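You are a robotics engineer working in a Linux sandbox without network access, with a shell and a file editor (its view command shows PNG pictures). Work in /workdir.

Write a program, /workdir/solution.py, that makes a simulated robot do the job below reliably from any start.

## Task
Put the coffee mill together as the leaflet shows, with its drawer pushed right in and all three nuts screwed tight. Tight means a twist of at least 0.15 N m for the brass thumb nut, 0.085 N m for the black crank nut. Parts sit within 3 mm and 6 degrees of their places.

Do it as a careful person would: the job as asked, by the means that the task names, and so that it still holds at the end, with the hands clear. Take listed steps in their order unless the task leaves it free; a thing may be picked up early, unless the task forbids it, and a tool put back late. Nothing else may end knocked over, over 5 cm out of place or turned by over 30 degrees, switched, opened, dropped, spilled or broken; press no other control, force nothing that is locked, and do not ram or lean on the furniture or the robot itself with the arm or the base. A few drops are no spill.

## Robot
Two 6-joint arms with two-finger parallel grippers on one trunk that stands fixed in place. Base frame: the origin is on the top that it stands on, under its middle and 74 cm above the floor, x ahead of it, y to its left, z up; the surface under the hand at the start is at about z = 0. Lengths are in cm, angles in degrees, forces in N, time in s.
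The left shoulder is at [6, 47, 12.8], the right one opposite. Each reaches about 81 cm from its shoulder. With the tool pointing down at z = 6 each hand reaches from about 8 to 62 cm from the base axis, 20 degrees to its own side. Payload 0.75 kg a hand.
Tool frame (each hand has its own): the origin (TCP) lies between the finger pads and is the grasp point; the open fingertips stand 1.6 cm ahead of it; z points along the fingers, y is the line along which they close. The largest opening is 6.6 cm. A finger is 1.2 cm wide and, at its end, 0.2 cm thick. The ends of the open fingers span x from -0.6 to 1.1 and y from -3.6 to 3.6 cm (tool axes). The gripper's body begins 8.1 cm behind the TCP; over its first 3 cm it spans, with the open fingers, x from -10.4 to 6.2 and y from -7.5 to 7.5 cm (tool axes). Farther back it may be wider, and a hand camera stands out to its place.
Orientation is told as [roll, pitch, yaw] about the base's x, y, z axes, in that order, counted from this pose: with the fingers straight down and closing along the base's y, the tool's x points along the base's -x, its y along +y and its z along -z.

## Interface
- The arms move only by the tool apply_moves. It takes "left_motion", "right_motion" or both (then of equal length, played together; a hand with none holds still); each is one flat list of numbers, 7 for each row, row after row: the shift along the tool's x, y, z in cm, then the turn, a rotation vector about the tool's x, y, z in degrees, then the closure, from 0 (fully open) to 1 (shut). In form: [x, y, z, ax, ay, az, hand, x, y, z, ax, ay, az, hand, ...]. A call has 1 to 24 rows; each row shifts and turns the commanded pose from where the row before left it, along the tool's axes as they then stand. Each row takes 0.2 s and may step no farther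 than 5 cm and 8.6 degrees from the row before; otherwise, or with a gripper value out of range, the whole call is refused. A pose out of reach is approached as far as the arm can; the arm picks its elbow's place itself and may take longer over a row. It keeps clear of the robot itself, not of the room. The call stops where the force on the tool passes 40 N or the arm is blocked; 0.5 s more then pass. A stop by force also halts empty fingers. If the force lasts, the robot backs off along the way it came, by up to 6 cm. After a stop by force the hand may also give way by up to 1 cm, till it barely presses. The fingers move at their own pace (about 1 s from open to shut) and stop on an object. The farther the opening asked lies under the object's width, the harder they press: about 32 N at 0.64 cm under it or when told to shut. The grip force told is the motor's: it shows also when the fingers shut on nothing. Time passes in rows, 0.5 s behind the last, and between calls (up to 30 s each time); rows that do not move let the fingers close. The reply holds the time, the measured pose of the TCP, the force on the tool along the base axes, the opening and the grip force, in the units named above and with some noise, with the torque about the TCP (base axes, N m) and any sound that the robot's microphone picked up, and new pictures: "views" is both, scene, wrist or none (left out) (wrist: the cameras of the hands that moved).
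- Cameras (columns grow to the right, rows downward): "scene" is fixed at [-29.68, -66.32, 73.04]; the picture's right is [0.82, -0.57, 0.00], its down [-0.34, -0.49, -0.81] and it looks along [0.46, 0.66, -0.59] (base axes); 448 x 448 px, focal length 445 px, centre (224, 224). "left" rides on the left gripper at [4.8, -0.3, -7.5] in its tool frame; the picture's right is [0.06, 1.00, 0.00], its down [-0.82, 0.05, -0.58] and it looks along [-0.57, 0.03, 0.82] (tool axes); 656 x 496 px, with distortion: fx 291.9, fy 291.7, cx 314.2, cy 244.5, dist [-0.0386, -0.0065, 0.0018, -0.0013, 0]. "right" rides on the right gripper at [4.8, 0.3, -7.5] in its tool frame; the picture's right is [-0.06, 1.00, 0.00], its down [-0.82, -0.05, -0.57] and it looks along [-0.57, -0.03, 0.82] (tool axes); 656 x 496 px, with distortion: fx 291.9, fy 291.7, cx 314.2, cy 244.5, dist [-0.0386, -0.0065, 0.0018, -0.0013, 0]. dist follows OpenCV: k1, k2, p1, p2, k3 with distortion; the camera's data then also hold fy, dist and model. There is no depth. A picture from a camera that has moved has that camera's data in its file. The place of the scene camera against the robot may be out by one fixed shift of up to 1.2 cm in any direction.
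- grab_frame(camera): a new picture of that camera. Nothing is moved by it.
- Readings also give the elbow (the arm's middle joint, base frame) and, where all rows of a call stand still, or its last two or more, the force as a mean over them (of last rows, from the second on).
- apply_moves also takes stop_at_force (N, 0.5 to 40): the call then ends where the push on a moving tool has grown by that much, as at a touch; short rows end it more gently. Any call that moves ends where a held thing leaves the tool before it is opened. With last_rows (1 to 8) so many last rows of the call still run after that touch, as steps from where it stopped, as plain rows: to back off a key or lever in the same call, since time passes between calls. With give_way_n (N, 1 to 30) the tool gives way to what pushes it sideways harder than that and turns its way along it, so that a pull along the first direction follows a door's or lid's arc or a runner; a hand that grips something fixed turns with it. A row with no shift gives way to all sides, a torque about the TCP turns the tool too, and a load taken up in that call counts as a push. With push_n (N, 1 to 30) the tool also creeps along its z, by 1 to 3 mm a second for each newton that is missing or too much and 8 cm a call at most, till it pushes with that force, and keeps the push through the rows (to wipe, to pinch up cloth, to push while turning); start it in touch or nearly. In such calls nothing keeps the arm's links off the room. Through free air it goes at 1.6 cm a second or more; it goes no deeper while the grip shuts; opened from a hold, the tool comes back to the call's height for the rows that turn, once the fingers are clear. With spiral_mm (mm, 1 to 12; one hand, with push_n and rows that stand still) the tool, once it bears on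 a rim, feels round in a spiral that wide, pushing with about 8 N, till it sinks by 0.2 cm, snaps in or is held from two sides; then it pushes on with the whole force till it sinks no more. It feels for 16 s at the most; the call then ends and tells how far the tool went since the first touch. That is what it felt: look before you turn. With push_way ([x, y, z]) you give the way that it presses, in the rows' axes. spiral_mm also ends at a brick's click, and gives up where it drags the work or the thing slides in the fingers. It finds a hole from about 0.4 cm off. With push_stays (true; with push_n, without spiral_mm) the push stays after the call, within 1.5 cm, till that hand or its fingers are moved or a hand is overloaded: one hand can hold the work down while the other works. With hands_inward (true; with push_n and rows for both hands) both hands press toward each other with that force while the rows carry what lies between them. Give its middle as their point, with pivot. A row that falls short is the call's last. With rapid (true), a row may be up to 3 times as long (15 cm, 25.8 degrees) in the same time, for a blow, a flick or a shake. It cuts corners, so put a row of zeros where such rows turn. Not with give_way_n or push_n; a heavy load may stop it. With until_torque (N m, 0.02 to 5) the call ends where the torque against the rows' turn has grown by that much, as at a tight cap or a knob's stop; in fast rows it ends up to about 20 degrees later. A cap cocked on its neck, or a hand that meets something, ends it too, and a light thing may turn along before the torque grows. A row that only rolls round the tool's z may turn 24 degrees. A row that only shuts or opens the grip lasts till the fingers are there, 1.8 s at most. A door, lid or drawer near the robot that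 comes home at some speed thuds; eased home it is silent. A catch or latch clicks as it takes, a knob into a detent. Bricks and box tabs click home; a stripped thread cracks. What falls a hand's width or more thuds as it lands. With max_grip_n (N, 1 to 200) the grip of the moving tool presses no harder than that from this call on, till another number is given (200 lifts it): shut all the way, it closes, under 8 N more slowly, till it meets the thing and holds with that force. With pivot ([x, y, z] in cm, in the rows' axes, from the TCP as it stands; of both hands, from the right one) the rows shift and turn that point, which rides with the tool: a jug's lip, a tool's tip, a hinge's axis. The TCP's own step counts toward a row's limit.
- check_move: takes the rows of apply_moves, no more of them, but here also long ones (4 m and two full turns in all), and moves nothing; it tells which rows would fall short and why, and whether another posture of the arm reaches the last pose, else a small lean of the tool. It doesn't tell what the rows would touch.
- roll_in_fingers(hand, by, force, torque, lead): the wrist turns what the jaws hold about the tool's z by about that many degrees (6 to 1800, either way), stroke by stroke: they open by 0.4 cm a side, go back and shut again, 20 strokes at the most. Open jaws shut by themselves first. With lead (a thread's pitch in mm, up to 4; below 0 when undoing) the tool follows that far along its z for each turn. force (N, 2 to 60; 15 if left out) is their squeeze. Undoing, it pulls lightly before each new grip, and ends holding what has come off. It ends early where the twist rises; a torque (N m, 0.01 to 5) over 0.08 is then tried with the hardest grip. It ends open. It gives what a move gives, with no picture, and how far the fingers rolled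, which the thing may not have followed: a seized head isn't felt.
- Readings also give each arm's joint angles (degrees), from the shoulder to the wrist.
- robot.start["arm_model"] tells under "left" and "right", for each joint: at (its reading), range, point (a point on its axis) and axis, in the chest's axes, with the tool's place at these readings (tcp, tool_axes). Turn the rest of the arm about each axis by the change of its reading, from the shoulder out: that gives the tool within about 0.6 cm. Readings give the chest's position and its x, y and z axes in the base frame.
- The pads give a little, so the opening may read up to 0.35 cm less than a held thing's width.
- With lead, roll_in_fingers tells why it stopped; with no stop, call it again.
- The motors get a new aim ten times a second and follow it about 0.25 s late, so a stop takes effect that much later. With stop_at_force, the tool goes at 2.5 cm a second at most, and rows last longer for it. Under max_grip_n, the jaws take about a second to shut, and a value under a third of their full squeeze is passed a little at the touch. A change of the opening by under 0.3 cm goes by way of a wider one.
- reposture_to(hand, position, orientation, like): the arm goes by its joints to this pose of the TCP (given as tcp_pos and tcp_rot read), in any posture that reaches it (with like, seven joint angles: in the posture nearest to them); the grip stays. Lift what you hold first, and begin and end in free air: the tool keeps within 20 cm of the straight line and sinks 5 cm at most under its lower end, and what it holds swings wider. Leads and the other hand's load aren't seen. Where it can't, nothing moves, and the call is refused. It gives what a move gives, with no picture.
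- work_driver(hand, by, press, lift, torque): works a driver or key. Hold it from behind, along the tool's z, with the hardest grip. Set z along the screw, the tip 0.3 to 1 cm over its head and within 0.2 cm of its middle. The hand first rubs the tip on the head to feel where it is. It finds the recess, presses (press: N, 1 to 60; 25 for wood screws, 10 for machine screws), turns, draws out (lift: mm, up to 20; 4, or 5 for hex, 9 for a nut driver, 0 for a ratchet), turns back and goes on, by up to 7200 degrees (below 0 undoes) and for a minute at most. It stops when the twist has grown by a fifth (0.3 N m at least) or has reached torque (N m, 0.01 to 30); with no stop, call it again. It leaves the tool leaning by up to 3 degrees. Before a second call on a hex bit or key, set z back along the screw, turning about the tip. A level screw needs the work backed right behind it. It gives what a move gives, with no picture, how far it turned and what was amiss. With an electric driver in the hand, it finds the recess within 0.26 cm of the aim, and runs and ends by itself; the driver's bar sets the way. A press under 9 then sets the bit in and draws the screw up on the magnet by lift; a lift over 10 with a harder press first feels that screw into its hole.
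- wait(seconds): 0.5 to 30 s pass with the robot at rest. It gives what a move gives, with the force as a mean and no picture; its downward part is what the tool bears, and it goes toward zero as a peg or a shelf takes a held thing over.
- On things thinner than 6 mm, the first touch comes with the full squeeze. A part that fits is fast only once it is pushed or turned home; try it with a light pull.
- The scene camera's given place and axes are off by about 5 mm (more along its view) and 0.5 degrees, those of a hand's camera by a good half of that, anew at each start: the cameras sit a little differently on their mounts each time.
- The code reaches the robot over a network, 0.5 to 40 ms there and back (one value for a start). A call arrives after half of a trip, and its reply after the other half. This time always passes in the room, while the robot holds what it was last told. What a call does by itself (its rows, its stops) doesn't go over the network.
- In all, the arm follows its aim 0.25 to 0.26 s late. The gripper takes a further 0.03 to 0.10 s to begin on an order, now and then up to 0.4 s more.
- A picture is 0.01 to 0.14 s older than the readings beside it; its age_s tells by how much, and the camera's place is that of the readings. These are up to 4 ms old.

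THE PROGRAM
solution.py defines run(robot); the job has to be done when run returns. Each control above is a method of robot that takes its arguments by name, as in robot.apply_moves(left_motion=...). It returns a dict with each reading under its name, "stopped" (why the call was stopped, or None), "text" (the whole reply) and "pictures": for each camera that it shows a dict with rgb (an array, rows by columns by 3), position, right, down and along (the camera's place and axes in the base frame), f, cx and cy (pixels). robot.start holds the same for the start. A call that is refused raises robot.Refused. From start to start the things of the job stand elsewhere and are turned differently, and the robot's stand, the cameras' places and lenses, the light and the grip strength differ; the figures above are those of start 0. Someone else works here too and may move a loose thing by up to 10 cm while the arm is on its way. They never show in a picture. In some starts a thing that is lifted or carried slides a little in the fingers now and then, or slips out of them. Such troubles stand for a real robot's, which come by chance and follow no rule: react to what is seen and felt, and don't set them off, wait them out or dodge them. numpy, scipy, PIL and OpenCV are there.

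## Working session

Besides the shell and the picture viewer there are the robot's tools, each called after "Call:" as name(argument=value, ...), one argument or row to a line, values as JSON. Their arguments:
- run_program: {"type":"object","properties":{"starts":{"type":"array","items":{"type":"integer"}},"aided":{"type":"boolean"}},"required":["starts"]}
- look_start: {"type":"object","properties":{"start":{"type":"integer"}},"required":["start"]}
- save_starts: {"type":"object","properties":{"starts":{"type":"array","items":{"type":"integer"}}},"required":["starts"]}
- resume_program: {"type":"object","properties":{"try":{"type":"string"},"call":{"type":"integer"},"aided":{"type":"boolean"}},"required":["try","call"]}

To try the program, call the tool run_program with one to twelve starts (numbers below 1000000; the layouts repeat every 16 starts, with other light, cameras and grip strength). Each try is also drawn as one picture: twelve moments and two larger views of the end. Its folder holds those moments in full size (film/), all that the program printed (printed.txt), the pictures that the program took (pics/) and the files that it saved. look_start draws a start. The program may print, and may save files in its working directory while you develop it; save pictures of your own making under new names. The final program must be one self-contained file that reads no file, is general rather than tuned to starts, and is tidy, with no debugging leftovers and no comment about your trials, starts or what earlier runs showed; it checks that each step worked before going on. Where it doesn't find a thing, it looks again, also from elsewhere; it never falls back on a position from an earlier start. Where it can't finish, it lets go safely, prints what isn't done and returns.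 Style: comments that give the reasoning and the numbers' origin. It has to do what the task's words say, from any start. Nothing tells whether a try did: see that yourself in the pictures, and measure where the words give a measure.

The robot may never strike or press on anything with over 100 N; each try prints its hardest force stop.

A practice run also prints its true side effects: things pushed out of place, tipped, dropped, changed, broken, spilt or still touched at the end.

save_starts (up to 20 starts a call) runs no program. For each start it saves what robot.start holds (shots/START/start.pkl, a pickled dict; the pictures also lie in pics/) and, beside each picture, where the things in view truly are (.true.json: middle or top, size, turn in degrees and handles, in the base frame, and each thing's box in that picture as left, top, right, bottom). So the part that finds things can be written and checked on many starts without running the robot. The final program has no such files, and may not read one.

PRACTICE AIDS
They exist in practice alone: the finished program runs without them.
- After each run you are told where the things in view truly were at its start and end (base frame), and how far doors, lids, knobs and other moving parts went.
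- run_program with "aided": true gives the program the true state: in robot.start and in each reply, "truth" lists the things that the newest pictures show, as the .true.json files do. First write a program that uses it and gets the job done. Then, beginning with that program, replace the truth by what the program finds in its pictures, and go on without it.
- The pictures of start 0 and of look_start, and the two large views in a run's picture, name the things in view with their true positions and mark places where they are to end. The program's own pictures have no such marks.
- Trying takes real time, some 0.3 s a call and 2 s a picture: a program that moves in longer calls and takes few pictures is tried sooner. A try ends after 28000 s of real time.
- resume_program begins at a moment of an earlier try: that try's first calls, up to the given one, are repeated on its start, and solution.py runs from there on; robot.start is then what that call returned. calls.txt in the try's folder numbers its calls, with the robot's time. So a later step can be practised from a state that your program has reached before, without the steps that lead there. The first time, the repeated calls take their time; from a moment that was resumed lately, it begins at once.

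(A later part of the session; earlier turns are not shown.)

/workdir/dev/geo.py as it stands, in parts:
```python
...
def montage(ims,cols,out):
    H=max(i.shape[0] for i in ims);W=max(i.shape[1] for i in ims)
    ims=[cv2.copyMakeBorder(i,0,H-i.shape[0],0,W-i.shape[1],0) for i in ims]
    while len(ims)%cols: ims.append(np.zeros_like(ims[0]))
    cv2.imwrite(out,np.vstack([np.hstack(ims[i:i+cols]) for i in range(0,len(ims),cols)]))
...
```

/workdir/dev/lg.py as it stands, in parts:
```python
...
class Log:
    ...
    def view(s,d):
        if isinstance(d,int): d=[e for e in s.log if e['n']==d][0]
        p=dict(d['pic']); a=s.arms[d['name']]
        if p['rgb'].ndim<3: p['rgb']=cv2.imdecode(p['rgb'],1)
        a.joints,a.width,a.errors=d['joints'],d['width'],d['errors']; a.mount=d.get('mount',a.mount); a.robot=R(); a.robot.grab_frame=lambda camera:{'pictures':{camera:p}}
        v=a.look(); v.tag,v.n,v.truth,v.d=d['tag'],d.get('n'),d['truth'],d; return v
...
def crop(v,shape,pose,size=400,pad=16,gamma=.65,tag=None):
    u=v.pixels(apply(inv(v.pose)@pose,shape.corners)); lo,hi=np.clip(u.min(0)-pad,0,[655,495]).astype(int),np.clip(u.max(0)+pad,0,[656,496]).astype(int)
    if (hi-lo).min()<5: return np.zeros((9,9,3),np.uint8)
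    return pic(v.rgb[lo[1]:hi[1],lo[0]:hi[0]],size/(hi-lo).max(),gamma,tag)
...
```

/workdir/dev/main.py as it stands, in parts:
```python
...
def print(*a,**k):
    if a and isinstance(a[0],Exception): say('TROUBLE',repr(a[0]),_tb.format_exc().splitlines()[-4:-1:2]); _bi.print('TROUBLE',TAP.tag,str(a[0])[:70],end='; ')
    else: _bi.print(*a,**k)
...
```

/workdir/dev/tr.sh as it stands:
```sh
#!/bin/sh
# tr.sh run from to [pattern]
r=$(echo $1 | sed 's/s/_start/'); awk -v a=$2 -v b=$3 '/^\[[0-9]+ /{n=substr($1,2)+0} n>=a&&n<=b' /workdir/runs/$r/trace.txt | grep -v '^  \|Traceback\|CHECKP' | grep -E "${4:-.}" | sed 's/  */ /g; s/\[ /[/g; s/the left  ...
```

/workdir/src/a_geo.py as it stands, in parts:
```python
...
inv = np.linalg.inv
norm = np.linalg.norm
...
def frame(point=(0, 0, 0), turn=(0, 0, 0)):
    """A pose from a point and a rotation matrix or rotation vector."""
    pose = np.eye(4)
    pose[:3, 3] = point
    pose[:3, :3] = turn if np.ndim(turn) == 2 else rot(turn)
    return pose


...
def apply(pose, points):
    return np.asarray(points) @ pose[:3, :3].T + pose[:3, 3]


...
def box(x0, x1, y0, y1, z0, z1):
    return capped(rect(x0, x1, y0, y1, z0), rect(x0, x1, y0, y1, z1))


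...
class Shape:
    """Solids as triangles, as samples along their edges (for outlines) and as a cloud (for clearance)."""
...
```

Call:
run_program(
  starts=[128,129,131,134,136,140],
  aided=true,
)

```text
start 128: the program ran to its end; ended at 608 s after 537 calls; force stops 0; side effects: none; picture: runs/036_start128/film.png
truly, at the start (base frame, cm): small grounds drawer middle [9.1, 15.6, 2.4], turned -88.0 degrees; steel burr spindle middle [1.5, 29.5, 6.6], turned -79.0 degrees; grey ring burr middle [12.3, 27.6, 1.1], turned -86.0 degrees; green iron hopper middle [27.8, 21.8, 2.0], turned -92.0 degrees; white bearing bush middle [14.3, -25.2, 1.0], turned -126.0 degrees; brass hopper cover middle [23.4, -15.8, 0.6], turned -102.0 degrees; black notched collar middle [18.8, -30.9, 0.5], turned -74.0 degrees; balanced steel crank middle [13.9, -15.5, 1.6], turned -98.0 degrees; brass thumb nut middle [8.4, -8.2, 1.3], turned -90.0 degrees; brass thumb nut middle [-2.2, -17.1, 1.3], turned -64.0 degrees; leaflet middle [41.2, -26.6, 13.3], turned -93.0 degrees; cherry mill case middle [18.5, 2.0, 5.9], turned -90.0 degrees
truly, at the end (base frame, cm): small grounds drawer middle [9.1, 15.5, 2.4], turned -88.0 degrees; steel burr spindle middle [7.9, 29.5, 1.0], turned 17.0 degrees; grey ring burr middle [12.3, 27.7, 1.1], turned -86.0 degrees; green iron hopper middle [27.8, 21.8, 2.0], turned -92.0 degrees; white bearing bush middle [8.0, -28.1, 1.0], turned 105.0 degrees; brass hopper cover middle [23.4, -15.8, 0.6], turned -102.0 degrees; black notched collar middle [18.8, -30.9, 0.5], turned -74.0 degrees; balanced steel crank middle [13.9, -15.5, 1.6], turned -98.0 degrees; brass thumb nut middle [8.4, -8.2, 1.3], turned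 -90.0 degrees; brass thumb nut middle [18.0, -23.9, 1.3], turned 80.0 degrees; black crank nut middle [26.1, -25.9, 1.1], turned -173.0 degrees; beech spindle block middle [1.5, 29.6, 0.9], turned -79.0 degrees; leaflet middle [41.2, -26.6, 13.3], turned -93.0 degrees; cherry mill case middle [18.5, 2.0, 5.9], turned -90.0 degrees
TROUBLE crank nut the crank nut has left the fingers; TROUBLE bush the bush has left the fingers; TROUBLE bush the bush could not be picked up; TROUBLE thumb nut the right arm can't go straight to [ -0.9 -16.4  15.9]; TROUBLE thumb nut the thumb nut has left the fingers; TROUBLE thumb nut the right arm can't go straight to [ 17.9 -24.6   6.1]; TROUBLE spindle the spindle has left the fingers; TROUBLE spindle the spindle could not be picked up; TROUBLE spindle the spindle could not be picked up; TROUBLE spindle the spindle could not be picked up; TROUBLE spindle the spindle could not be picked up; TROUBLE spindle the spindle could not be picked up; The mill is put together.
t 608

start 129: the program ran to its end; ended at 492 s after 441 calls; force stops 0; side effects: none; picture: runs/036_start129/film.png
truly, at the start (base frame, cm): small grounds drawer middle [10.5, 16.7, 2.4], turned -90.0 degrees; steel burr spindle middle [1.1, 28.6, 6.6], turned -66.0 degrees; grey ring burr middle [11.0, 34.2, 1.1], turned -94.0 degrees; green iron hopper middle [23.8, 22.7, 2.0], turned -95.0 degrees; white bearing bush middle [20.2, -20.6, 1.0], turned -92.0 degrees; brass hopper cover middle [23.8, -13.1, 0.6], turned -86.0 degrees; black notched collar middle [20.5, -26.7, 0.5], turned -92.0 degrees; balanced steel crank middle [15.8, -16.8, 1.6], turned -87.0 degrees; brass thumb nut middle [9.2, -11.1, 1.3], turned -103.0 degrees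; brass thumb nut middle [6.2, -18.8, 1.3], turned -110.0 degrees; cherry mill case middle [18.5, 2.0, 5.9], turned -90.0 degrees; leaflet middle [41.1, -31.1, 13.3], turned -88.0 degrees; beech spindle block middle [1.1, 28.6, 0.9], turned -66.0 degrees
truly, at the end (base frame, cm): 
TROUBLE crank nut the crank nut has left the fingers; TROUBLE bush the bush has left the fingers; TROUBLE bush the bush could not be picked up; TROUBLE bush the bush could not be picked up; TROUBLE bush the bush could not be picked up; TROUBLE bush the bush could not be picked up; TROUBLE bush the bush could not be picked up; TROUBLE thumb nut the thumb nut has left the fingers; TROUBLE spindle the spindle has left the fingers; TROUBLE spindle the spindle could not be picked up; The mill is put together.
t 492

start 131: the program ran to its end; ended at 696 s after 631 calls; force stops 0; side effects: none; picture: runs/036_start131/film.png
truly, at the start (base frame, cm): small grounds drawer middle [2.5, 19.9, 2.4], turned -91.0 degrees; steel burr spindle middle [3.5, 32.4, 6.6], turned -118.0 degrees; grey ring burr middle [13.7, 27.5, 1.1], turned -81.0 degrees; green iron hopper middle [27.1, 21.5, 2.0], turned -69.0 degrees; white bearing bush middle [14.3, -26.9, 1.0], turned -66.0 degrees; brass hopper cover middle [20.3, -15.2, 0.6], turned -97.0 degrees; black notched collar middle [20.4, -27.1, 0.5], turned -70.0 degrees; balanced steel crank middle [8.2, -14.9, 1.6], turned -86.0 degrees; brass thumb nut middle [0.3, -16.4, 1.3], turned -70.0 degrees; black crank nut middle [14.5, -31.7, 1.0], turned -100.0 degrees; leaflet middle [40.4, -25.0, 13.3], turned -87.0 degrees; beech spindle block middle [3.5, 32.4, 0.9], turned -118.0 degrees
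truly, at the end (base frame, cm): small grounds drawer middle [2.5, 19.9, 2.4], turned -91.0 degrees; steel burr spindle middle [4.9, 26.6, 4.0], turned -160.0 degrees; grey ring burr middle [13.7, 27.5, 1.1], turned -81.0 degrees; green iron hopper middle [27.1, 21.5, 2.0], turned -69.0 degrees; brass hopper cover middle [20.3, -15.2, 0.6], turned -97.0 degrees; black notched collar middle [20.4, -27.1, 0.5], turned -70.0 degrees; balanced steel crank middle [8.2, -14.9, 1.6], turned -86.0 degrees; brass thumb nut middle [13.6, -23.3, 1.3], turned 140.0 degrees; brass thumb nut middle [2.3, -9.6, 1.3], turned 23.0 degrees; black crank nut middle [23.9, -35.5, 1.1], turned -13.0 degrees; cherry mill case middle [18.5, 2.0, 5.9], turned -90.0 degrees; beech spindle block middle [3.5, 32.4, 0.9], turned -118.0 degrees; leaflet middle [40.4, -25.0, 13.3], turned -87.0 degrees
TROUBLE crank nut the crank nut has left the fingers; TROUBLE bush the bush has left the fingers; TROUBLE thumb nut the thumb nut has left the fingers; TROUBLE spindle the spindle has left the fingers; TROUBLE spindle the spindle could not be picked up; TROUBLE spindle the spindle could not be picked up; TROUBLE spindle the spindle could not be picked up; TROUBLE spindle the spindle could not be picked up; TROUBLE spindle the spindle could not be picked up; The mill is put together.
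t 696

start 134: the program ran to its end; ended at 679 s after 631 calls; force stops 0; side effects: none; picture: runs/036_start134/film.png
truly, at the start (base frame, cm): small grounds drawer middle [9.3, 17.4, 2.4], turned -118.0 degrees; steel burr spindle middle [-1.0, 29.6, 6.6], turned -105.0 degrees; grey ring burr middle [14.5, 28.9, 1.1], turned -112.0 degrees; green iron hopper middle [37.7, 9.8, 2.0], turned -101.0 degrees; white bearing bush middle [7.1, -23.3, 1.0], turned -108.0 degrees; brass hopper cover middle [24.0, -16.7, 0.6], turned -96.0 degrees; black notched collar middle [23.8, -29.6, 0.5], turned -99.0 degrees; balanced steel crank middle [15.7, -17.8, 1.6], turned -93.0 degrees; brass thumb nut middle [9.0, -14.0, 1.3], turned -74.0 degrees; brass thumb nut middle [1.5, -20.2, 1.3], turned -117.0 degrees; black crank nut middle [0.1, -26.7, 1.0], turned -56.0 degrees; leaflet middle [40.7, -31.7, 13.3], turned -92.0 degrees
truly, at the end (base frame, cm): small grounds drawer middle [10.6, 16.3, 2.4], turned -119.0 degrees; steel burr spindle middle [6.3, 21.0, 4.1], turned -117.0 degrees; grey ring burr middle [14.5, 28.9, 1.1], turned -112.0 degrees; green iron hopper middle [37.7, 9.8, 2.0], turned -101.0 degrees; white bearing bush middle [8.5, -24.1, 1.0], turned 44.0 degrees; brass hopper cover middle [24.0, -16.7, 0.6], turned -96.0 degrees; black notched collar middle [23.8, -29.6, 0.5], turned -99.0 degrees; balanced steel crank middle [15.7, -17.8, 1.6], turned -93.0 degrees; brass thumb nut middle [9.0, -14.0, 1.3], turned -74.0 degrees; brass thumb nut middle [20.5, -35.8, 1.3], turned 61.0 degrees; black crank nut middle [14.4, -30.0, 1.0], turned -64.0 degrees; leaflet middle [40.7, -31.7, 13.3], turned -92.0 degrees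; beech spindle block middle [-1.0, 29.6, 0.9], turned -105.0 degrees; cherry mill case middle [18.5, 2.0, 5.9], turned -90.0 degrees
TROUBLE crank nut the crank nut has left the fingers; TROUBLE bush the bush has left the fingers; TROUBLE thumb nut the right arm can't go straight to [  2.2 -18.9  15.3]; TROUBLE thumb nut the thumb nut has left the fingers; TROUBLE spindle the spindle has left the fingers; TROUBLE spindle the spindle could not be picked up; TROUBLE spindle the spindle could not be picked up; TROUBLE spindle the spindle could not be picked up; TROUBLE spindle the spindle could not be picked up; TROUBLE spindle the spindle could not be picked up; The mill is put together.
t 679

start 136: the program ran to its end; ended at 437 s after 443 calls; force stops 0; side effects: mill spindle is still touched; picture: runs/036_start136/film.png
truly, at the start (base frame, cm): small grounds drawer middle [16.1, 16.0, 2.4], turned -90.0 degrees; steel burr spindle middle [0.8, 21.7, 6.6], turned -63.0 degrees; grey ring burr middle [17.8, 24.5, 1.1], turned -104.0 degrees; green iron hopper middle [37.3, 10.6, 2.0], turned -91.0 degrees; white bearing bush middle [17.7, -37.2, 1.0], turned -106.0 degrees; brass hopper cover middle [24.6, -18.0, 0.6], turned -98.0 degrees; black notched collar middle [23.7, -33.0, 0.5], turned -58.0 degrees; balanced steel crank middle [13.2, -23.8, 1.6], turned -117.0 degrees; brass thumb nut middle [12.2, -13.4, 1.3], turned -71.0 degrees; brass thumb nut middle [3.1, -10.9, 1.3], turned -117.0 degrees; black crank nut middle [1.3, -31.0, 1.0], turned -59.0 degrees; leaflet middle [41.9, -26.6, 13.3], turned -90.0 degrees
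truly, at the end (base frame, cm): small grounds drawer middle [16.1, 16.0, 2.4], turned -90.0 degrees; steel burr spindle middle [6.2, 10.0, 3.5], turned 7.0 degrees; grey ring burr middle [17.8, 24.5, 1.1], turned -104.0 degrees; green iron hopper middle [37.3, 10.6, 2.0], turned -91.0 degrees; white bearing bush middle [8.3, -23.1, 1.1], turned -174.0 degrees; brass hopper cover middle [24.6, -18.0, 0.6], turned -98.0 degrees; black notched collar middle [23.7, -33.0, 0.5], turned -58.0 degrees; balanced steel crank middle [13.2, -23.8, 1.6], turned -117.0 degrees; brass thumb nut middle [16.1, -34.2, 1.3], turned -138.0 degrees; brass thumb nut middle [3.1, -10.9, 1.3], turned -117.0 degrees; black crank nut middle [18.1, -27.8, 1.1], turned 124.0 degrees; beech spindle block middle [0.9, 21.9, 0.9], turned -63.0 degrees; cherry mill case middle [18.5, -3.0, 5.9], turned -90.0 degrees; leaflet middle [41.9, -26.6, 13.3], turned -90.0 degrees
TROUBLE crank nut the crank nut has left the fingers; TROUBLE bush the bush has left the fingers; TROUBLE thumb nut the thumb nut has left the fingers; TROUBLE spindle the spindle has left the fingers; TROUBLE spindle there is no room to put the spindle down; TROUBLE spindle there is no room to put the spindle down; TROUBLE spindle there is no room to put the spindle down; TROUBLE spindle there is no room to put the spindle down; TROUBLE spindle there is no room to put the spindle down; The mill is put together.
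t 437

start 140: the program ran to its end; ended at 596 s after 588 calls; force stops 1, the hardest at 40 N; side effects: none; picture: runs/036_start140/film.png
truly, at the start (base frame, cm): small grounds drawer middle [13.7, 16.7, 2.4], turned -86.0 degrees; steel burr spindle middle [6.5, 32.0, 6.6], turned -81.0 degrees; grey ring burr middle [20.5, 26.5, 1.1], turned -53.0 degrees; green iron hopper middle [35.7, 16.5, 2.0], turned -119.0 degrees; white bearing bush middle [20.0, -29.7, 1.0], turned -115.0 degrees; brass hopper cover middle [22.7, -14.3, 0.6], turned -88.0 degrees; black notched collar middle [25.3, -26.7, 0.5], turned -74.0 degrees; balanced steel crank middle [11.9, -16.2, 1.6], turned -104.0 degrees; brass thumb nut middle [5.9, -13.7, 1.3], turned -79.0 degrees; brass thumb nut middle [1.0, -17.9, 1.3], turned -84.0 degrees; black crank nut middle [5.9, -24.7, 1.0], turned -84.0 degrees; leaflet middle [40.0, -16.2, 13.3], turned -92.0 degrees
truly, at the end (base frame, cm): small grounds drawer middle [13.8, 16.2, 2.4], turned -83.0 degrees; steel burr spindle middle [11.1, 19.5, 4.2], turned -82.0 degrees; grey ring burr middle [20.5, 26.5, 1.1], turned -53.0 degrees; green iron hopper middle [35.7, 16.5, 2.0], turned -119.0 degrees; white bearing bush middle [19.3, -34.1, 1.1], turned 56.0 degrees; brass hopper cover middle [22.7, -14.3, 0.6], turned -88.0 degrees; black notched collar middle [25.3, -26.7, 0.5], turned -74.0 degrees; balanced steel crank middle [11.9, -16.2, 1.6], turned -104.0 degrees; brass thumb nut middle [5.9, -13.7, 1.3], turned -79.0 degrees; brass thumb nut middle [16.5, -19.7, 1.3], turned -57.0 degrees; black crank nut middle [17.2, -26.0, 1.1], turned 138.0 degrees; beech spindle block middle [6.5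, 32.1, 0.9], turned -81.0 degrees; cherry mill case middle [18.5, 2.0, 5.9], turned -90.0 degrees; leaflet middle [40.0, -16.2, 13.3], turned -92.0 degrees
TROUBLE crank nut the crank nut has left the fingers; TROUBLE bush the bush has left the fingers; TROUBLE bush the bush could not be picked up; TROUBLE thumb nut the thumb nut has left the fingers; TROUBLE spindle the spindle has left the fingers; TROUBLE spindle the spindle could not be picked up; TROUBLE spindle the spindle could not be picked up; TROUBLE spindle the spindle could not be picked up; TROUBLE spindle the spindle could not be picked up; TROUBLE spindle the spindle could not be picked up; The mill is put together.
t 596
```

```bash
cd /workdir; cat tmp/t51.txt | tr '\n' ';'; echo; for s in 128 129 131; do echo "== $s"; W=150 sh dev/tr.sh 036s$s 0 2000 'DROPPED|TROUBLE|PUT|pick |seek ' | sed "s/\[' .*//; s/ -> None//; s/ t0.0//" | head -36; done
```

```text
0 cpu 7 sp 0.81;1 cpu 7 sp 0.84;2 cpu 6 sp 0.81;3 cpu 6 sp 0.76;4 cpu 6 sp 0.84;5 cpu 6 sp 0.79;6 cpu 5 sp 0.83;7 cpu 5 sp 0.84;9 cpu 6 sp 0.81;11 cpu 5 sp 0.85;12 cpu 5 sp 0.80;13 cpu 5 sp 0.82;14 cpu 5 sp 0.81;15 cpu 6 sp 0.87;20 cpu 6 sp 0.82;27 cpu 5 sp 0.84;34 cpu 6 sp 0.80;42 cpu 7 sp 0.82;43 cpu 6 sp 0.85;45 cpu 6 sp 0.83;48 cpu 7 sp 0.81;49 cpu 8 sp 0.79;50 cpu 8 sp 0.78;51 cpu 7 sp 0.79;52 cpu 8 sp 0.83;53 cpu 8 sp 0.71;54 cpu 8 sp 0.80;55 cpu 8 sp 0.86;56 cpu 7 sp 0.84;
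== 128
[77 75] pick -> True 0 TRUE [2.6, -12.2] y-107 t0 z2.5
[82 81] DROPPED crank nut (3.94 -11.17 10.03 y59.8 t21.8) TRUE [2.6, -26.8] y-142 t76 z-0.6
[84 84] TROUBLE Trouble('the crank nut has left the fingers') 
[94 97] seek crank nut (2.83 -27.08 -0.01 y2.0) TRUE [2.6, -26.8] y-142 t76 z-0.6
[111 111] pick -> True 0 TRUE [2.7, -26.9] y-147 t76 z2.0
[126 125] PUT crank nut 0 (26.00 -26.00 0.00 y-30.0) TRUE [26.1, -25.9] y-173 t76 z-0.6
[143 136] pick -> True 0 TRUE [14.3, -25.3] y-126 t0 z2.5
[148 143] DROPPED bush (14.79 -22.81 8.54 y86.0 t32.8) TRUE [15.1, -19.2] y121 t180 z0.0
[150 145] TROUBLE Trouble('the bush has left the fingers') 
[160 157] seek bush (15.20 -19.29 -0.02 y0.5) TRUE [15.1, -19.2] y121 t180 z0.0
[165 161] pick -> False 0 TRUE [15.1, -19.2] y121 t180 z0.0
[171 166] seek bush (15.05 -19.13 -0.01 y94.2) TRUE [15.1, -19.2] y121 t180 z0.0
[171 166] TROUBLE Trouble('the bush could not be picked up') 
[181 180] seek bush (15.20 -19.17 0.01 y0.6) TRUE [15.1, -19.2] y121 t180 z0.0
[197 202] pick -> True 2 TRUE [15.0, -19.2] y121 t179 z2.7
[211 219] PUT bush 1 (7.45 -28.00 0.00 y180.0) TRUE [8.1, -28.2] y-90 t90 z-0.4
[229 238] pick -> True 1 TRUE [8.1, -28.3] y-90 t90 z2.0
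[241 252] PUT bush 0 (8.00 -28.00 0.00 y-90.0) TRUE [8.0, -28.0] y-45 t0 z0.0
[259 270] pick -> True 0 TRUE [7.9, -28.1] y-45 t0 z2.6
[272 287] PUT bush 0 (8.00 -28.00 0.00 y60.0) TRUE [8.0, -28.1] y105 t0 z0.0
[288 302] pick -> True 0 TRUE [-2.0, -17.2] y-64 t1 z2.5
[293 307] DROPPED thumb nut (-0.87 -16.44 10.93 y104.8 t32.8) TRUE [-0.5, -16.8] y-131 t82 z-0.4
[293 307] TROUBLE Trouble("the right arm can't go straight to [-0.9 -16.4 15.9]") 
[294 309] TROUBLE Trouble('the thumb nut has left the fingers') 
[304 323] seek thumb nut (0.29 -17.49 -0.01 y1.9) TRUE [-0.5, -16.8] y-131 t82 z-0.4
[308 325] pick -> False 0 TRUE [-0.5, -16.8] y-131 t82 z-0.4
[314 331] seek thumb nut (-0.29 -16.95 -0.00 y-75.9) TRUE [-0.5, -16.8] y-131 t82 z-0.4
[329 348] pick -> True 1 TRUE [-0.6, -16.8] y-134 t80 z2.0
[342 361] PUT thumb nut 1 (18.00 -24.27 0.00 y-90.0) TRUE [18.0, -23.8] y-146 t82 z-0.4
[347 364] TROUBLE Trouble("the right arm can't go straight to [17.9 -24.6 6.1]") 
[367 392] pick -> True 1 TRUE [18.0, -23.8] y-147 t82 z2.1
[379 408] PUT thumb nut 1 (18.14 -23.76 0.00 y60.0) TRUE [17.8, -24.1] y5 t82 z-0.4
[395 424] pick -> True 1 TRUE [17.9, -24.1] y4 t83 z2.0
[408 439] PUT thumb nut 0 (18.00 -24.00 0.00 y120.0) TRUE [18.2, -23.9] y110 t0 z0.0
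[426 456] pick -> True 0 TRUE [18.2, -23.9] y111 t0 z2.5
[438 468] PUT thumb nut 0 (18.00 -24.00 0.00 y-30.0) TRUE [18.0, -23.9] y80 t0 z0.0
== 129
[76 78] pick -> True 0 TRUE [2.6, -28.2] y-72 t0 z2.5
[81 83] DROPPED crank nut (2.26 -27.23 10.36 y102.1 t21.2) TRUE [1.5, -27.7] y-93 t180 z0.0
[83 86] TROUBLE Trouble('the crank nut has left the fingers') 
[93 98] seek crank nut (0.94 -27.26 0.06 y-2.2) TRUE [1.5, -27.7] y-93 t180 z0.0
[109 110] pick -> True 0 TRUE [1.4, -27.7] y-93 t180 z2.4
[121 123] PUT crank nut 0 (24.00 -36.00 0.00 y-60.0) TRUE [23.7, -36.4] y-150 t180 z0.0
[136 134] pick -> True 0 TRUE [20.3, -20.7] y-91 t0 z2.6
[141 140] DROPPED bush (20.53 -20.00 7.03 y43.9 t22.6) TRUE [25.0, -17.7] y-10 t166 z-0.1
[143 143] TROUBLE Trouble('the bush has left the fingers') 
[153 153] seek bush (24.93 -17.52 0.01 y-1.7) TRUE [25.0, -17.7] y-10 t166 z-0.1
[157 156] pick -> False 0 TRUE [25.0, -17.7] y-10 t166 z-0.1
[163 163] seek bush (24.95 -17.51 -0.01 y-0.7) TRUE [25.0, -17.7] y-10 t166 z-0.1
[168 171] pick -> False 2 TRUE [25.0, -17.7] y-10 t166 z-0.1
[173 176] pick -> False 1 TRUE [25.0, -17.7] y-10 t166 z-0.1
[173 176] TROUBLE Trouble('the bush could not be picked up') 
[187 193] seek bush (24.93 -17.55 -0.01 y1.4) TRUE [25.0, -17.7] y-10 t166 z-0.1
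[191 197] pick -> False 1 TRUE [25.0, -17.7] y-10 t166 z-0.1
[191 197] TROUBLE Trouble('the bush could not be picked up') 
[203 211] seek bush (25.47 -17.57 -0.01 y-19.3) TRUE [25.0, -17.7] y-10 t166 z-0.1
[203 211] TROUBLE Trouble('the bush could not be picked up') 
[213 225] seek bush (25.07 -17.49 -0.02 y-1.0) TRUE [25.0, -17.7] y-10 t166 z-0.1
[218 234] pick -> False 1 TRUE [25.0, -17.7] y-10 t166 z-0.1
[218 234] TROUBLE Trouble('the bush could not be picked up') 
[230 250] seek bush (24.93 -17.51 -0.02 y-1.6) TRUE [25.0, -17.7] y-10 t166 z-0.1
[234 254] pick -> False 1 TRUE [25.0, -17.7] y-10 t166 z-0.1
[234 254] TROUBLE Trouble('the bush could not be picked up') 
[250 269] pick -> True 0 TRUE [6.2, -18.9] y-110 t0 z2.4
[255 274] DROPPED thumb nut (7.02 -16.92 7.61 y89.4 t19.6) TRUE [7.2, -12.2] y106 t180 z0.0
[257 277] TROUBLE Trouble('the thumb nut has left the fingers') 
[285 304] seek thumb nut (7.12 -11.64 -0.02 y0.6) TRUE [9.2, -11.1] y-103 t0 z0.0
[302 318] pick -> True 0 TRUE [7.3, -12.2] y101 t180 z2.6
[315 331] PUT thumb nut 0 (8.00 -26.00 0.00 y60.0) TRUE [8.2, -26.1] y161 t179 z0.0
[335 352] pick -> True 0 TRUE [1.1, 28.6] y-66 t0 z0.7
[340 358] DROPPED spindle (4.27 24.35 13.87 y144.4 t10.5) TRUE [1.1, 28.6] y-66 t0 z0.7
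[342 361] TROUBLE Trouble('the spindle has left the fingers') 
[353 378] seek spindle (1.59 29.10 0.72 y24.5) TRUE [1.1, 28.6] y-66 t0 z0.7
== 131
[77 80] pick -> True 0 TRUE [14.5, -31.7] y-100 t0 z2.6
[82 85] DROPPED crank nut (15.05 -31.08 10.03 y-61.7 t35.0) TRUE [9.9, -26.6] y-40 t75 z-0.3
[84 88] TROUBLE Trouble('the crank nut has left the fingers') 
[106 110] seek crank nut (10.67 -27.11 -0.00 y1.8) TRUE [9.9, -26.6] y-40 t75 z-0.3
[123 124] pick -> True 0 TRUE [9.9, -26.5] y-40 t76 z2.3
[138 138] PUT crank nut 0 (24.00 -36.00 0.00 y30.0) TRUE [23.9, -35.5] y-13 t75 z-0.3
[153 149] pick -> True 0 TRUE [14.3, -26.5] y-72 t0 z2.7
[158 155] DROPPED bush (14.98 -24.99 11.80 y59.4 t32.0) TRUE [14.5, -24.8] y-63 t66 z-0.7
[160 157] TROUBLE Trouble('the bush has left the fingers') 
[228 221] seek bush (15.00 -25.43 -0.00 y2.9) TRUE [14.5, -24.8] y-63 t66 z-0.7
[232 225] pick -> False 0 TRUE [14.5, -24.8] y-63 t66 z-0.7
[238 231] seek bush (15.13 -25.13 -0.04 y58.8) TRUE [14.5, -24.8] y-63 t66 z-0.7
[242 235] pick -> False 1 TRUE [14.5, -24.8] y-63 t66 z-0.7
[246 239] pick -> False 1 TRUE [14.5, -24.8] y-63 t66 z-0.7
[250 242] pick -> False 1 TRUE [14.5, -24.8] y-63 t66 z-0.7
[254 245] pick -> False 1 TRUE [14.5, -24.8] y-63 t66 z-0.7
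[270 261] pick -> True 1 TRUE [14.4, -24.9] y-60 t67 z1.8
[282 272] PUT bush 1 (12.48 -29.73 0.00 y30.0) TRUE [12.0, -29.7] y-60 t90 z-0.4
[298 285] pick -> True 1 TRUE [12.1, -29.7] y-60 t90 z2.0
[311 298] PUT bush 0 (12.00 -30.00 0.00 y-30.0) TRUE [11.7, -29.6] y-163 t0 z0.0
[330 316] pick -> True 0 TRUE [11.7, -29.6] y-163 t0 z2.6
[344 334] PUT bush 0 (12.00 -30.00 0.00 y-150.0) TRUE [11.9, -29.5] y98 t0 z0.0
[361 348] pick -> True 0 TRUE [0.5, -16.5] y-71 t0 z2.5
[366 353] DROPPED thumb nut (2.03 -15.84 8.70 y91.6 t19.5) TRUE [2.0, -10.5] y69 t180 z0.0
[368 356] TROUBLE Trouble('the thumb nut has left the fingers') 
[396 384] seek thumb nut (2.95 -10.92 0.02 y0.5) TRUE [2.0, -10.5] y69 t180 z0.0
[411 400] pick -> False 0 TRUE [2.3, -9.6] y23 t180 z0.0
[417 405] seek thumb nut (4.37 -8.21 -0.01 y0.5) TRUE [2.3, -9.6] y23 t180 z0.0
[432 430] pick -> True 0 TRUE [3.4, -7.9] y-38 t0 z2.7
[446 447] PUT thumb nut 0 (14.00 -24.00 0.00 y180.0) TRUE [13.6, -23.3] y140 t0 z0.0
[465 463] pick -> True 0 TRUE [3.5, 32.4] y-118 t1 z3.3
[470 469] DROPPED spindle (5.78 29.17 16.82 y-88.1 t42.6) TRUE [4.9, 26.6] y-160 t81 z1.0
[472 472] TROUBLE Trouble('the spindle has left the fingers') 
[482 485] seek spindle (5.12 31.52 0.70 y60.4) TRUE [4.9, 26.6] y-160 t81 z1.0
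[497 500] pick -> False 0 TRUE [4.9, 26.6] y-160 t81 z1.0
[518 522] seek spindle (1.44 -9.60 0.02 y-111.4) TRUE [4.9, 26.6] y-160 t81 z1.0
```

```bash
cd /workdir/dev; cat > t58.py <<'E'
"""crops of toppled things: t58.py name run..."""
from lg import *
name=sys.argv[1]; ims=[]
for run in sys.argv[2:]:
    L=Log(run.replace('s','_start')); C=[]
    for d in L.log:
        for t in d['truth'] or []:
            if name in t['name'] and t['tilt']>20 and (name!='spindle' or 'steel' in t['name']):
                p=np.array(t['centre']); q=apply(inv(d['pose']),p)
                if q[2]>3 and abs(q[0]/q[2])<.9 and abs(q[1]/q[2])<.7: C.append((norm(q),d,t,p))
    C.sort(key=lambda c:c[0]); last=[]
    for r,d,t,p in C:
        if any(norm(d['pose'][:3,3]-x)<2 for x in last) or len(last)>=4: continue
        last.append(d['pose'][:3,3]); v=L.view(d); el=np.degrees(np.arcsin((d['pose'][2,3]-p[2])/r))
        ims.append(crop(v,Shape(box(-1,1,-1,1,-1,1)),frame(p),240,6,.5,'%s %d t%d e%d'%(run[4:],d['n'],t['tilt'],el)))
montage(ims,6)
print(t)
E
python t58.py "crank nut" 036s128 036s129 036s131 036s136 036s140
```

```text
{'name': 'black crank nut', 'centre': [17.2, -26.0, 1.1], 'size': [2.3, 2.3, 2.0], 'yaw': 138.0, 'tilt': 76, 'foot_top_z': [-0.6, 2.7]}
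```

View /workdir/tmp/m.png

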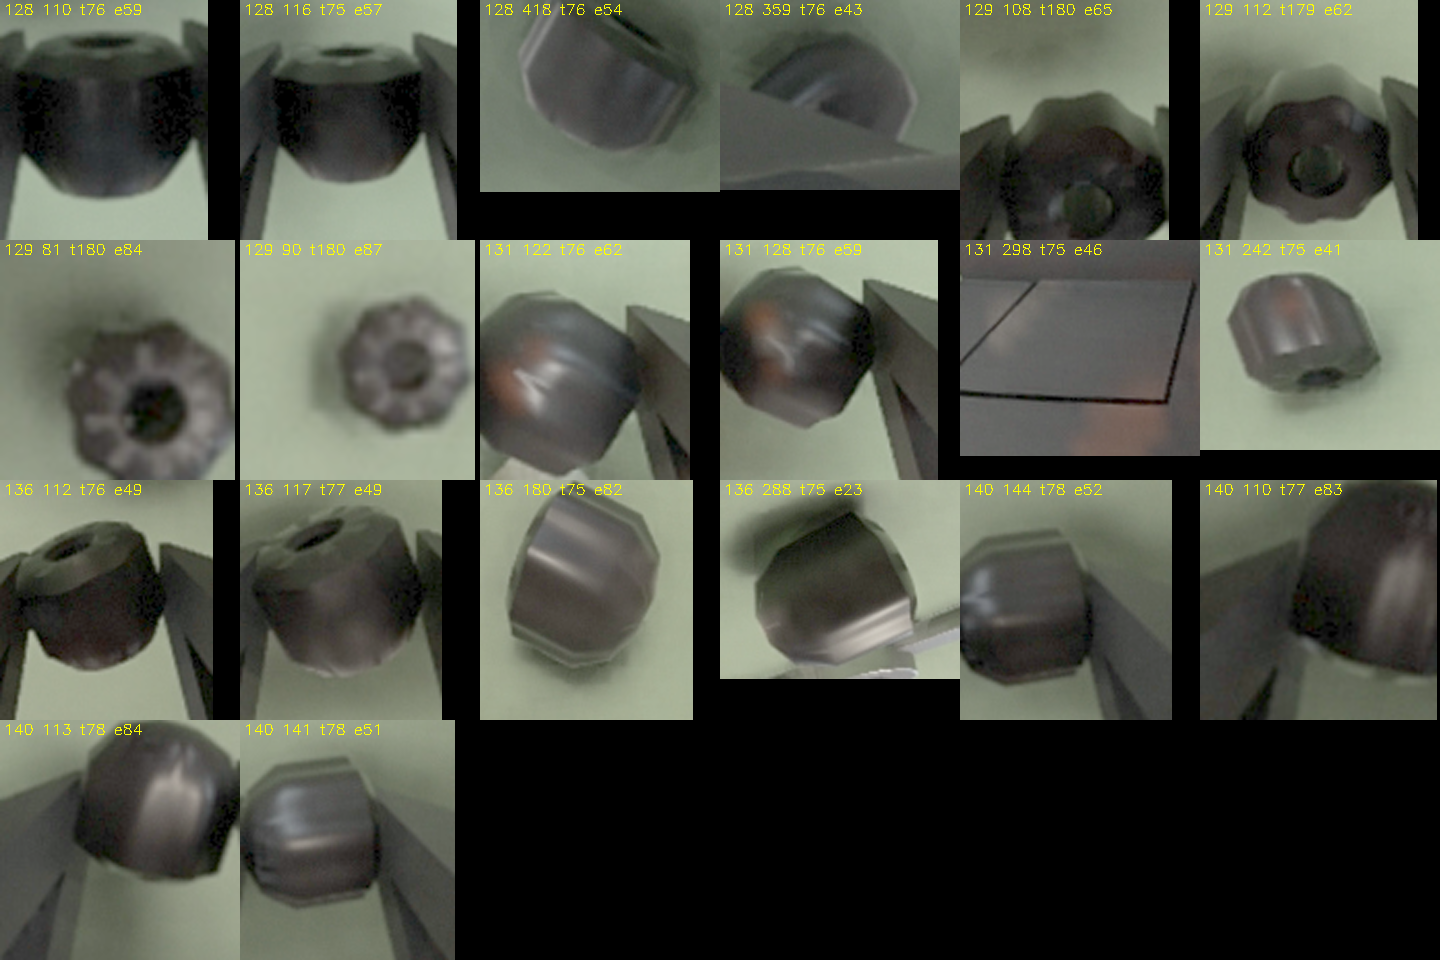

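```bash
cd /workdir/dev; sed -i 's/frame(p),240,6/frame(p),200,16/; s/len(last)>=4/len(last)>=3/; s/Shape(box(-1,1,-1,1,-1,1))/Shape(box(-1.2,1.2,-1.2,1.2,-1.2,1.2))/' t58.py; python t58.py "thumb nut" 036s128 036s129 036s131 035s106 >/dev/null; cp ../tmp/m.png ../tmp/m1.png; python t58.py "bush" 036s128 036s134 036s136 036s140; python -c "
import cv2,numpy as np
a,b=cv2.imread('../tmp/m1.png'),cv2.imread('../tmp/m.png'); w=min(a.shape[1],b.shape[1]); cv2.imwrite('../tmp/m.png',np.vstack([a[:,:w],b[:,:w]]))"; cat t53.py | head -50; cd ..;  for s in 134 136 140; do echo "== $s"; W=120 sh dev/tr.sh 036s$s 0 2000 'DROPPED|PUT|STOP' | sed "s/\[' .*//; s/ -> None//; s/ t0.0//" | head -16; done
```

```text
{'name': 'white bearing bush', 'centre': [19.3, -34.1, 1.1], 'size': [2.2, 2.2, 2.0], 'yaw': 56.0, 'tilt': 90, 'foot_top_z': [-0.4, 2.7]}
from lg import *
L=Log('032_start42'); ims=[]
for d in L.log:
    if d['n']<834: continue
    T={t['name']:t for t in d['truth']}
    v=L.view(d); p=flat(18.3,-5.4,0,9.8); u=v.pixels(apply(inv(v.pose),p[:3,3]))
    if v.within(u,20) and norm((v.pose-p)[:3,3])<32: ims.append(crop(v,CRANK_NUT,p,260,22,.55,str(d['n'])))
ims=ims[:6]
for n in (48,52,56):
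    L=Sv(n); p=L.truths(L.cell.crank_nut)[0]
    V=[v for v in L.V if v.within(v.pixels(apply(inv(v.pose),p[:3,3])),20) and not finger_mask(v)[tuple(v.pixels(apply(inv(v.pose),p[:3,3])).astype(int)[::-1])]]
    V.sort(key=lambda v:unit((v.pose-p)[:3,3])[2])
    ims+=[crop(v,CRANK_NUT,p,260,14,.55,'%.2f'%unit((v.pose-p)[:3,3])[2]) for v in V[:4]]
montage(ims,6)
== 134
[81 85] DROPPED crank nut (-0.32 -25.96 10.49 y104.9 t21.2) TRUE [5.4, -20.9] y-34 t0 z0.0
[123 130] PUT crank nut 0 (14.00 -30.00 0.00 y-30.0) TRUE [14.4, -30.0] y-64 t0 z0.0
[144 151] DROPPED bush (7.61 -21.32 8.79 y64.8 t16.6) TRUE [6.7, -23.7] y-78 t66 z-0.6
[238 268] PUT bush 1 (8.00 -23.45 0.00 y90.0) TRUE [8.3, -24.0] y179 t90 z-0.3
[267 297] PUT bush 0 (8.00 -24.00 0.00 y30.0) TRUE [8.8, -24.1] y45 t0 z0.0
[297 324] PUT bush 0 (8.00 -24.00 0.00 y30.0) TRUE [8.5, -24.1] y44 t0 z0.0
[318 341] DROPPED thumb nut (2.18 -18.91 10.26 y91.4 t23.7) TRUE [2.1, -16.4] y-169 t81 z-0.6
[399 428] PUT thumb nut 1 (20.14 -36.24 0.00 y-60.0) TRUE [20.6, -35.9] y61 t0 z0.0
[468 466] PUT thumb nut 0 (20.00 -36.00 0.00 y0.0) TRUE [20.4, -35.9] y61 t0 z0.0
[496 491] PUT thumb nut 0 (20.00 -36.00 0.00 y0.0) TRUE [20.5, -35.8] y61 t0 z0.0
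[519 518] DROPPED spindle (4.57 21.21 15.68 y149.8 t35.3) TRUE [6.3, 21.0] y-117 t52 z-0.9
== 136
[84 86] DROPPED crank nut (2.45 -28.64 10.80 y-16.1 t37.8) TRUE [2.7, -30.4] y-24 t75 z-0.3
[125 129] PUT crank nut 0 (18.00 -28.00 0.00 y150.0) TRUE [18.1, -27.8] y124 t75 z-0.3
[148 148] DROPPED bush (18.09 -33.45 8.69 y44.6 t44.3) TRUE [21.1, -31.0] y15 t180 z0.0
[200 196] PUT bush 0 (8.00 -20.00 0.00 y120.0) TRUE [8.3, -23.1] y-174 t90 z-0.4
[223 215] DROPPED thumb nut (12.22 -13.06 12.31 y75.5 t41.9) TRUE [12.5, -14.6] y-4 t90 z-0.2
[278 269] PUT thumb nut 1 (24.00 -26.27 0.00 y-90.0) TRUE [24.2, -26.0] y1 t90 z-0.2
[310 299] PUT thumb nut 0 (16.00 -34.00 0.00 y-120.0) TRUE [16.1, -34.2] y-107 t0 z0.0
[338 328] PUT thumb nut 0 (16.00 -34.00 0.00 y-30.0) TRUE [16.1, -34.2] y-138 t0 z0.0
[365 355] DROPPED spindle (6.69 14.75 17.13 y-94.4 t28.0) TRUE [6.2, 10.2] y8 t96 z-1.7
== 140
[82 84] DROPPED crank nut (6.11 -23.17 10.15 y74.1 t21.7) TRUE [4.2, -33.2] y-153 t78 z-0.5
[123 123] PUT crank nut 0 (10.00 -30.00 0.00 y-30.0) TRUE [10.6, -29.9] y179 t78 z-0.5
[154 149] PUT crank nut 0 (10.00 -30.00 0.00 y-60.0) TRUE [10.7, -29.6] y157 t78 z-0.5
[174 168] DROPPED bush (19.47 -29.33 9.00 y44.4 t33.2) TRUE [21.8, -26.2] y58 t180 z0.0
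[247 241] PUT bush 1 (17.52 -33.73 0.00 y150.0) TRUE [18.9, -33.4] y60 t90 z-0.4
[297 276] PUT bush 1 (17.52 -33.73 0.00 y150.0) TRUE [19.3, -34.0] y81 t69 z-0.7
[402 375] STOP the force on the tool passed its limit at 40 N (the readings are from after the stop); the commanded pose
[416 388] PUT bush 0 (16.00 -26.00 0.00 y0.0) TRUE [19.3, -34.1] y56 t90 z-0.4
[439 406] DROPPED thumb nut (1.96 -16.98 7.84 y106.2 t24.9) TRUE [2.3, -15.3] y-88 t0 z0.0
[479 446] PUT thumb nut 0 (16.00 -20.00 0.00 y30.0) TRUE [16.5, -19.7] y-57 t0 z0.0
[503 470] DROPPED spindle (10.76 21.32 16.22 y-83.1 t38.4) TRUE [11.1, 19.5] y-82 t50 z-0.8
```

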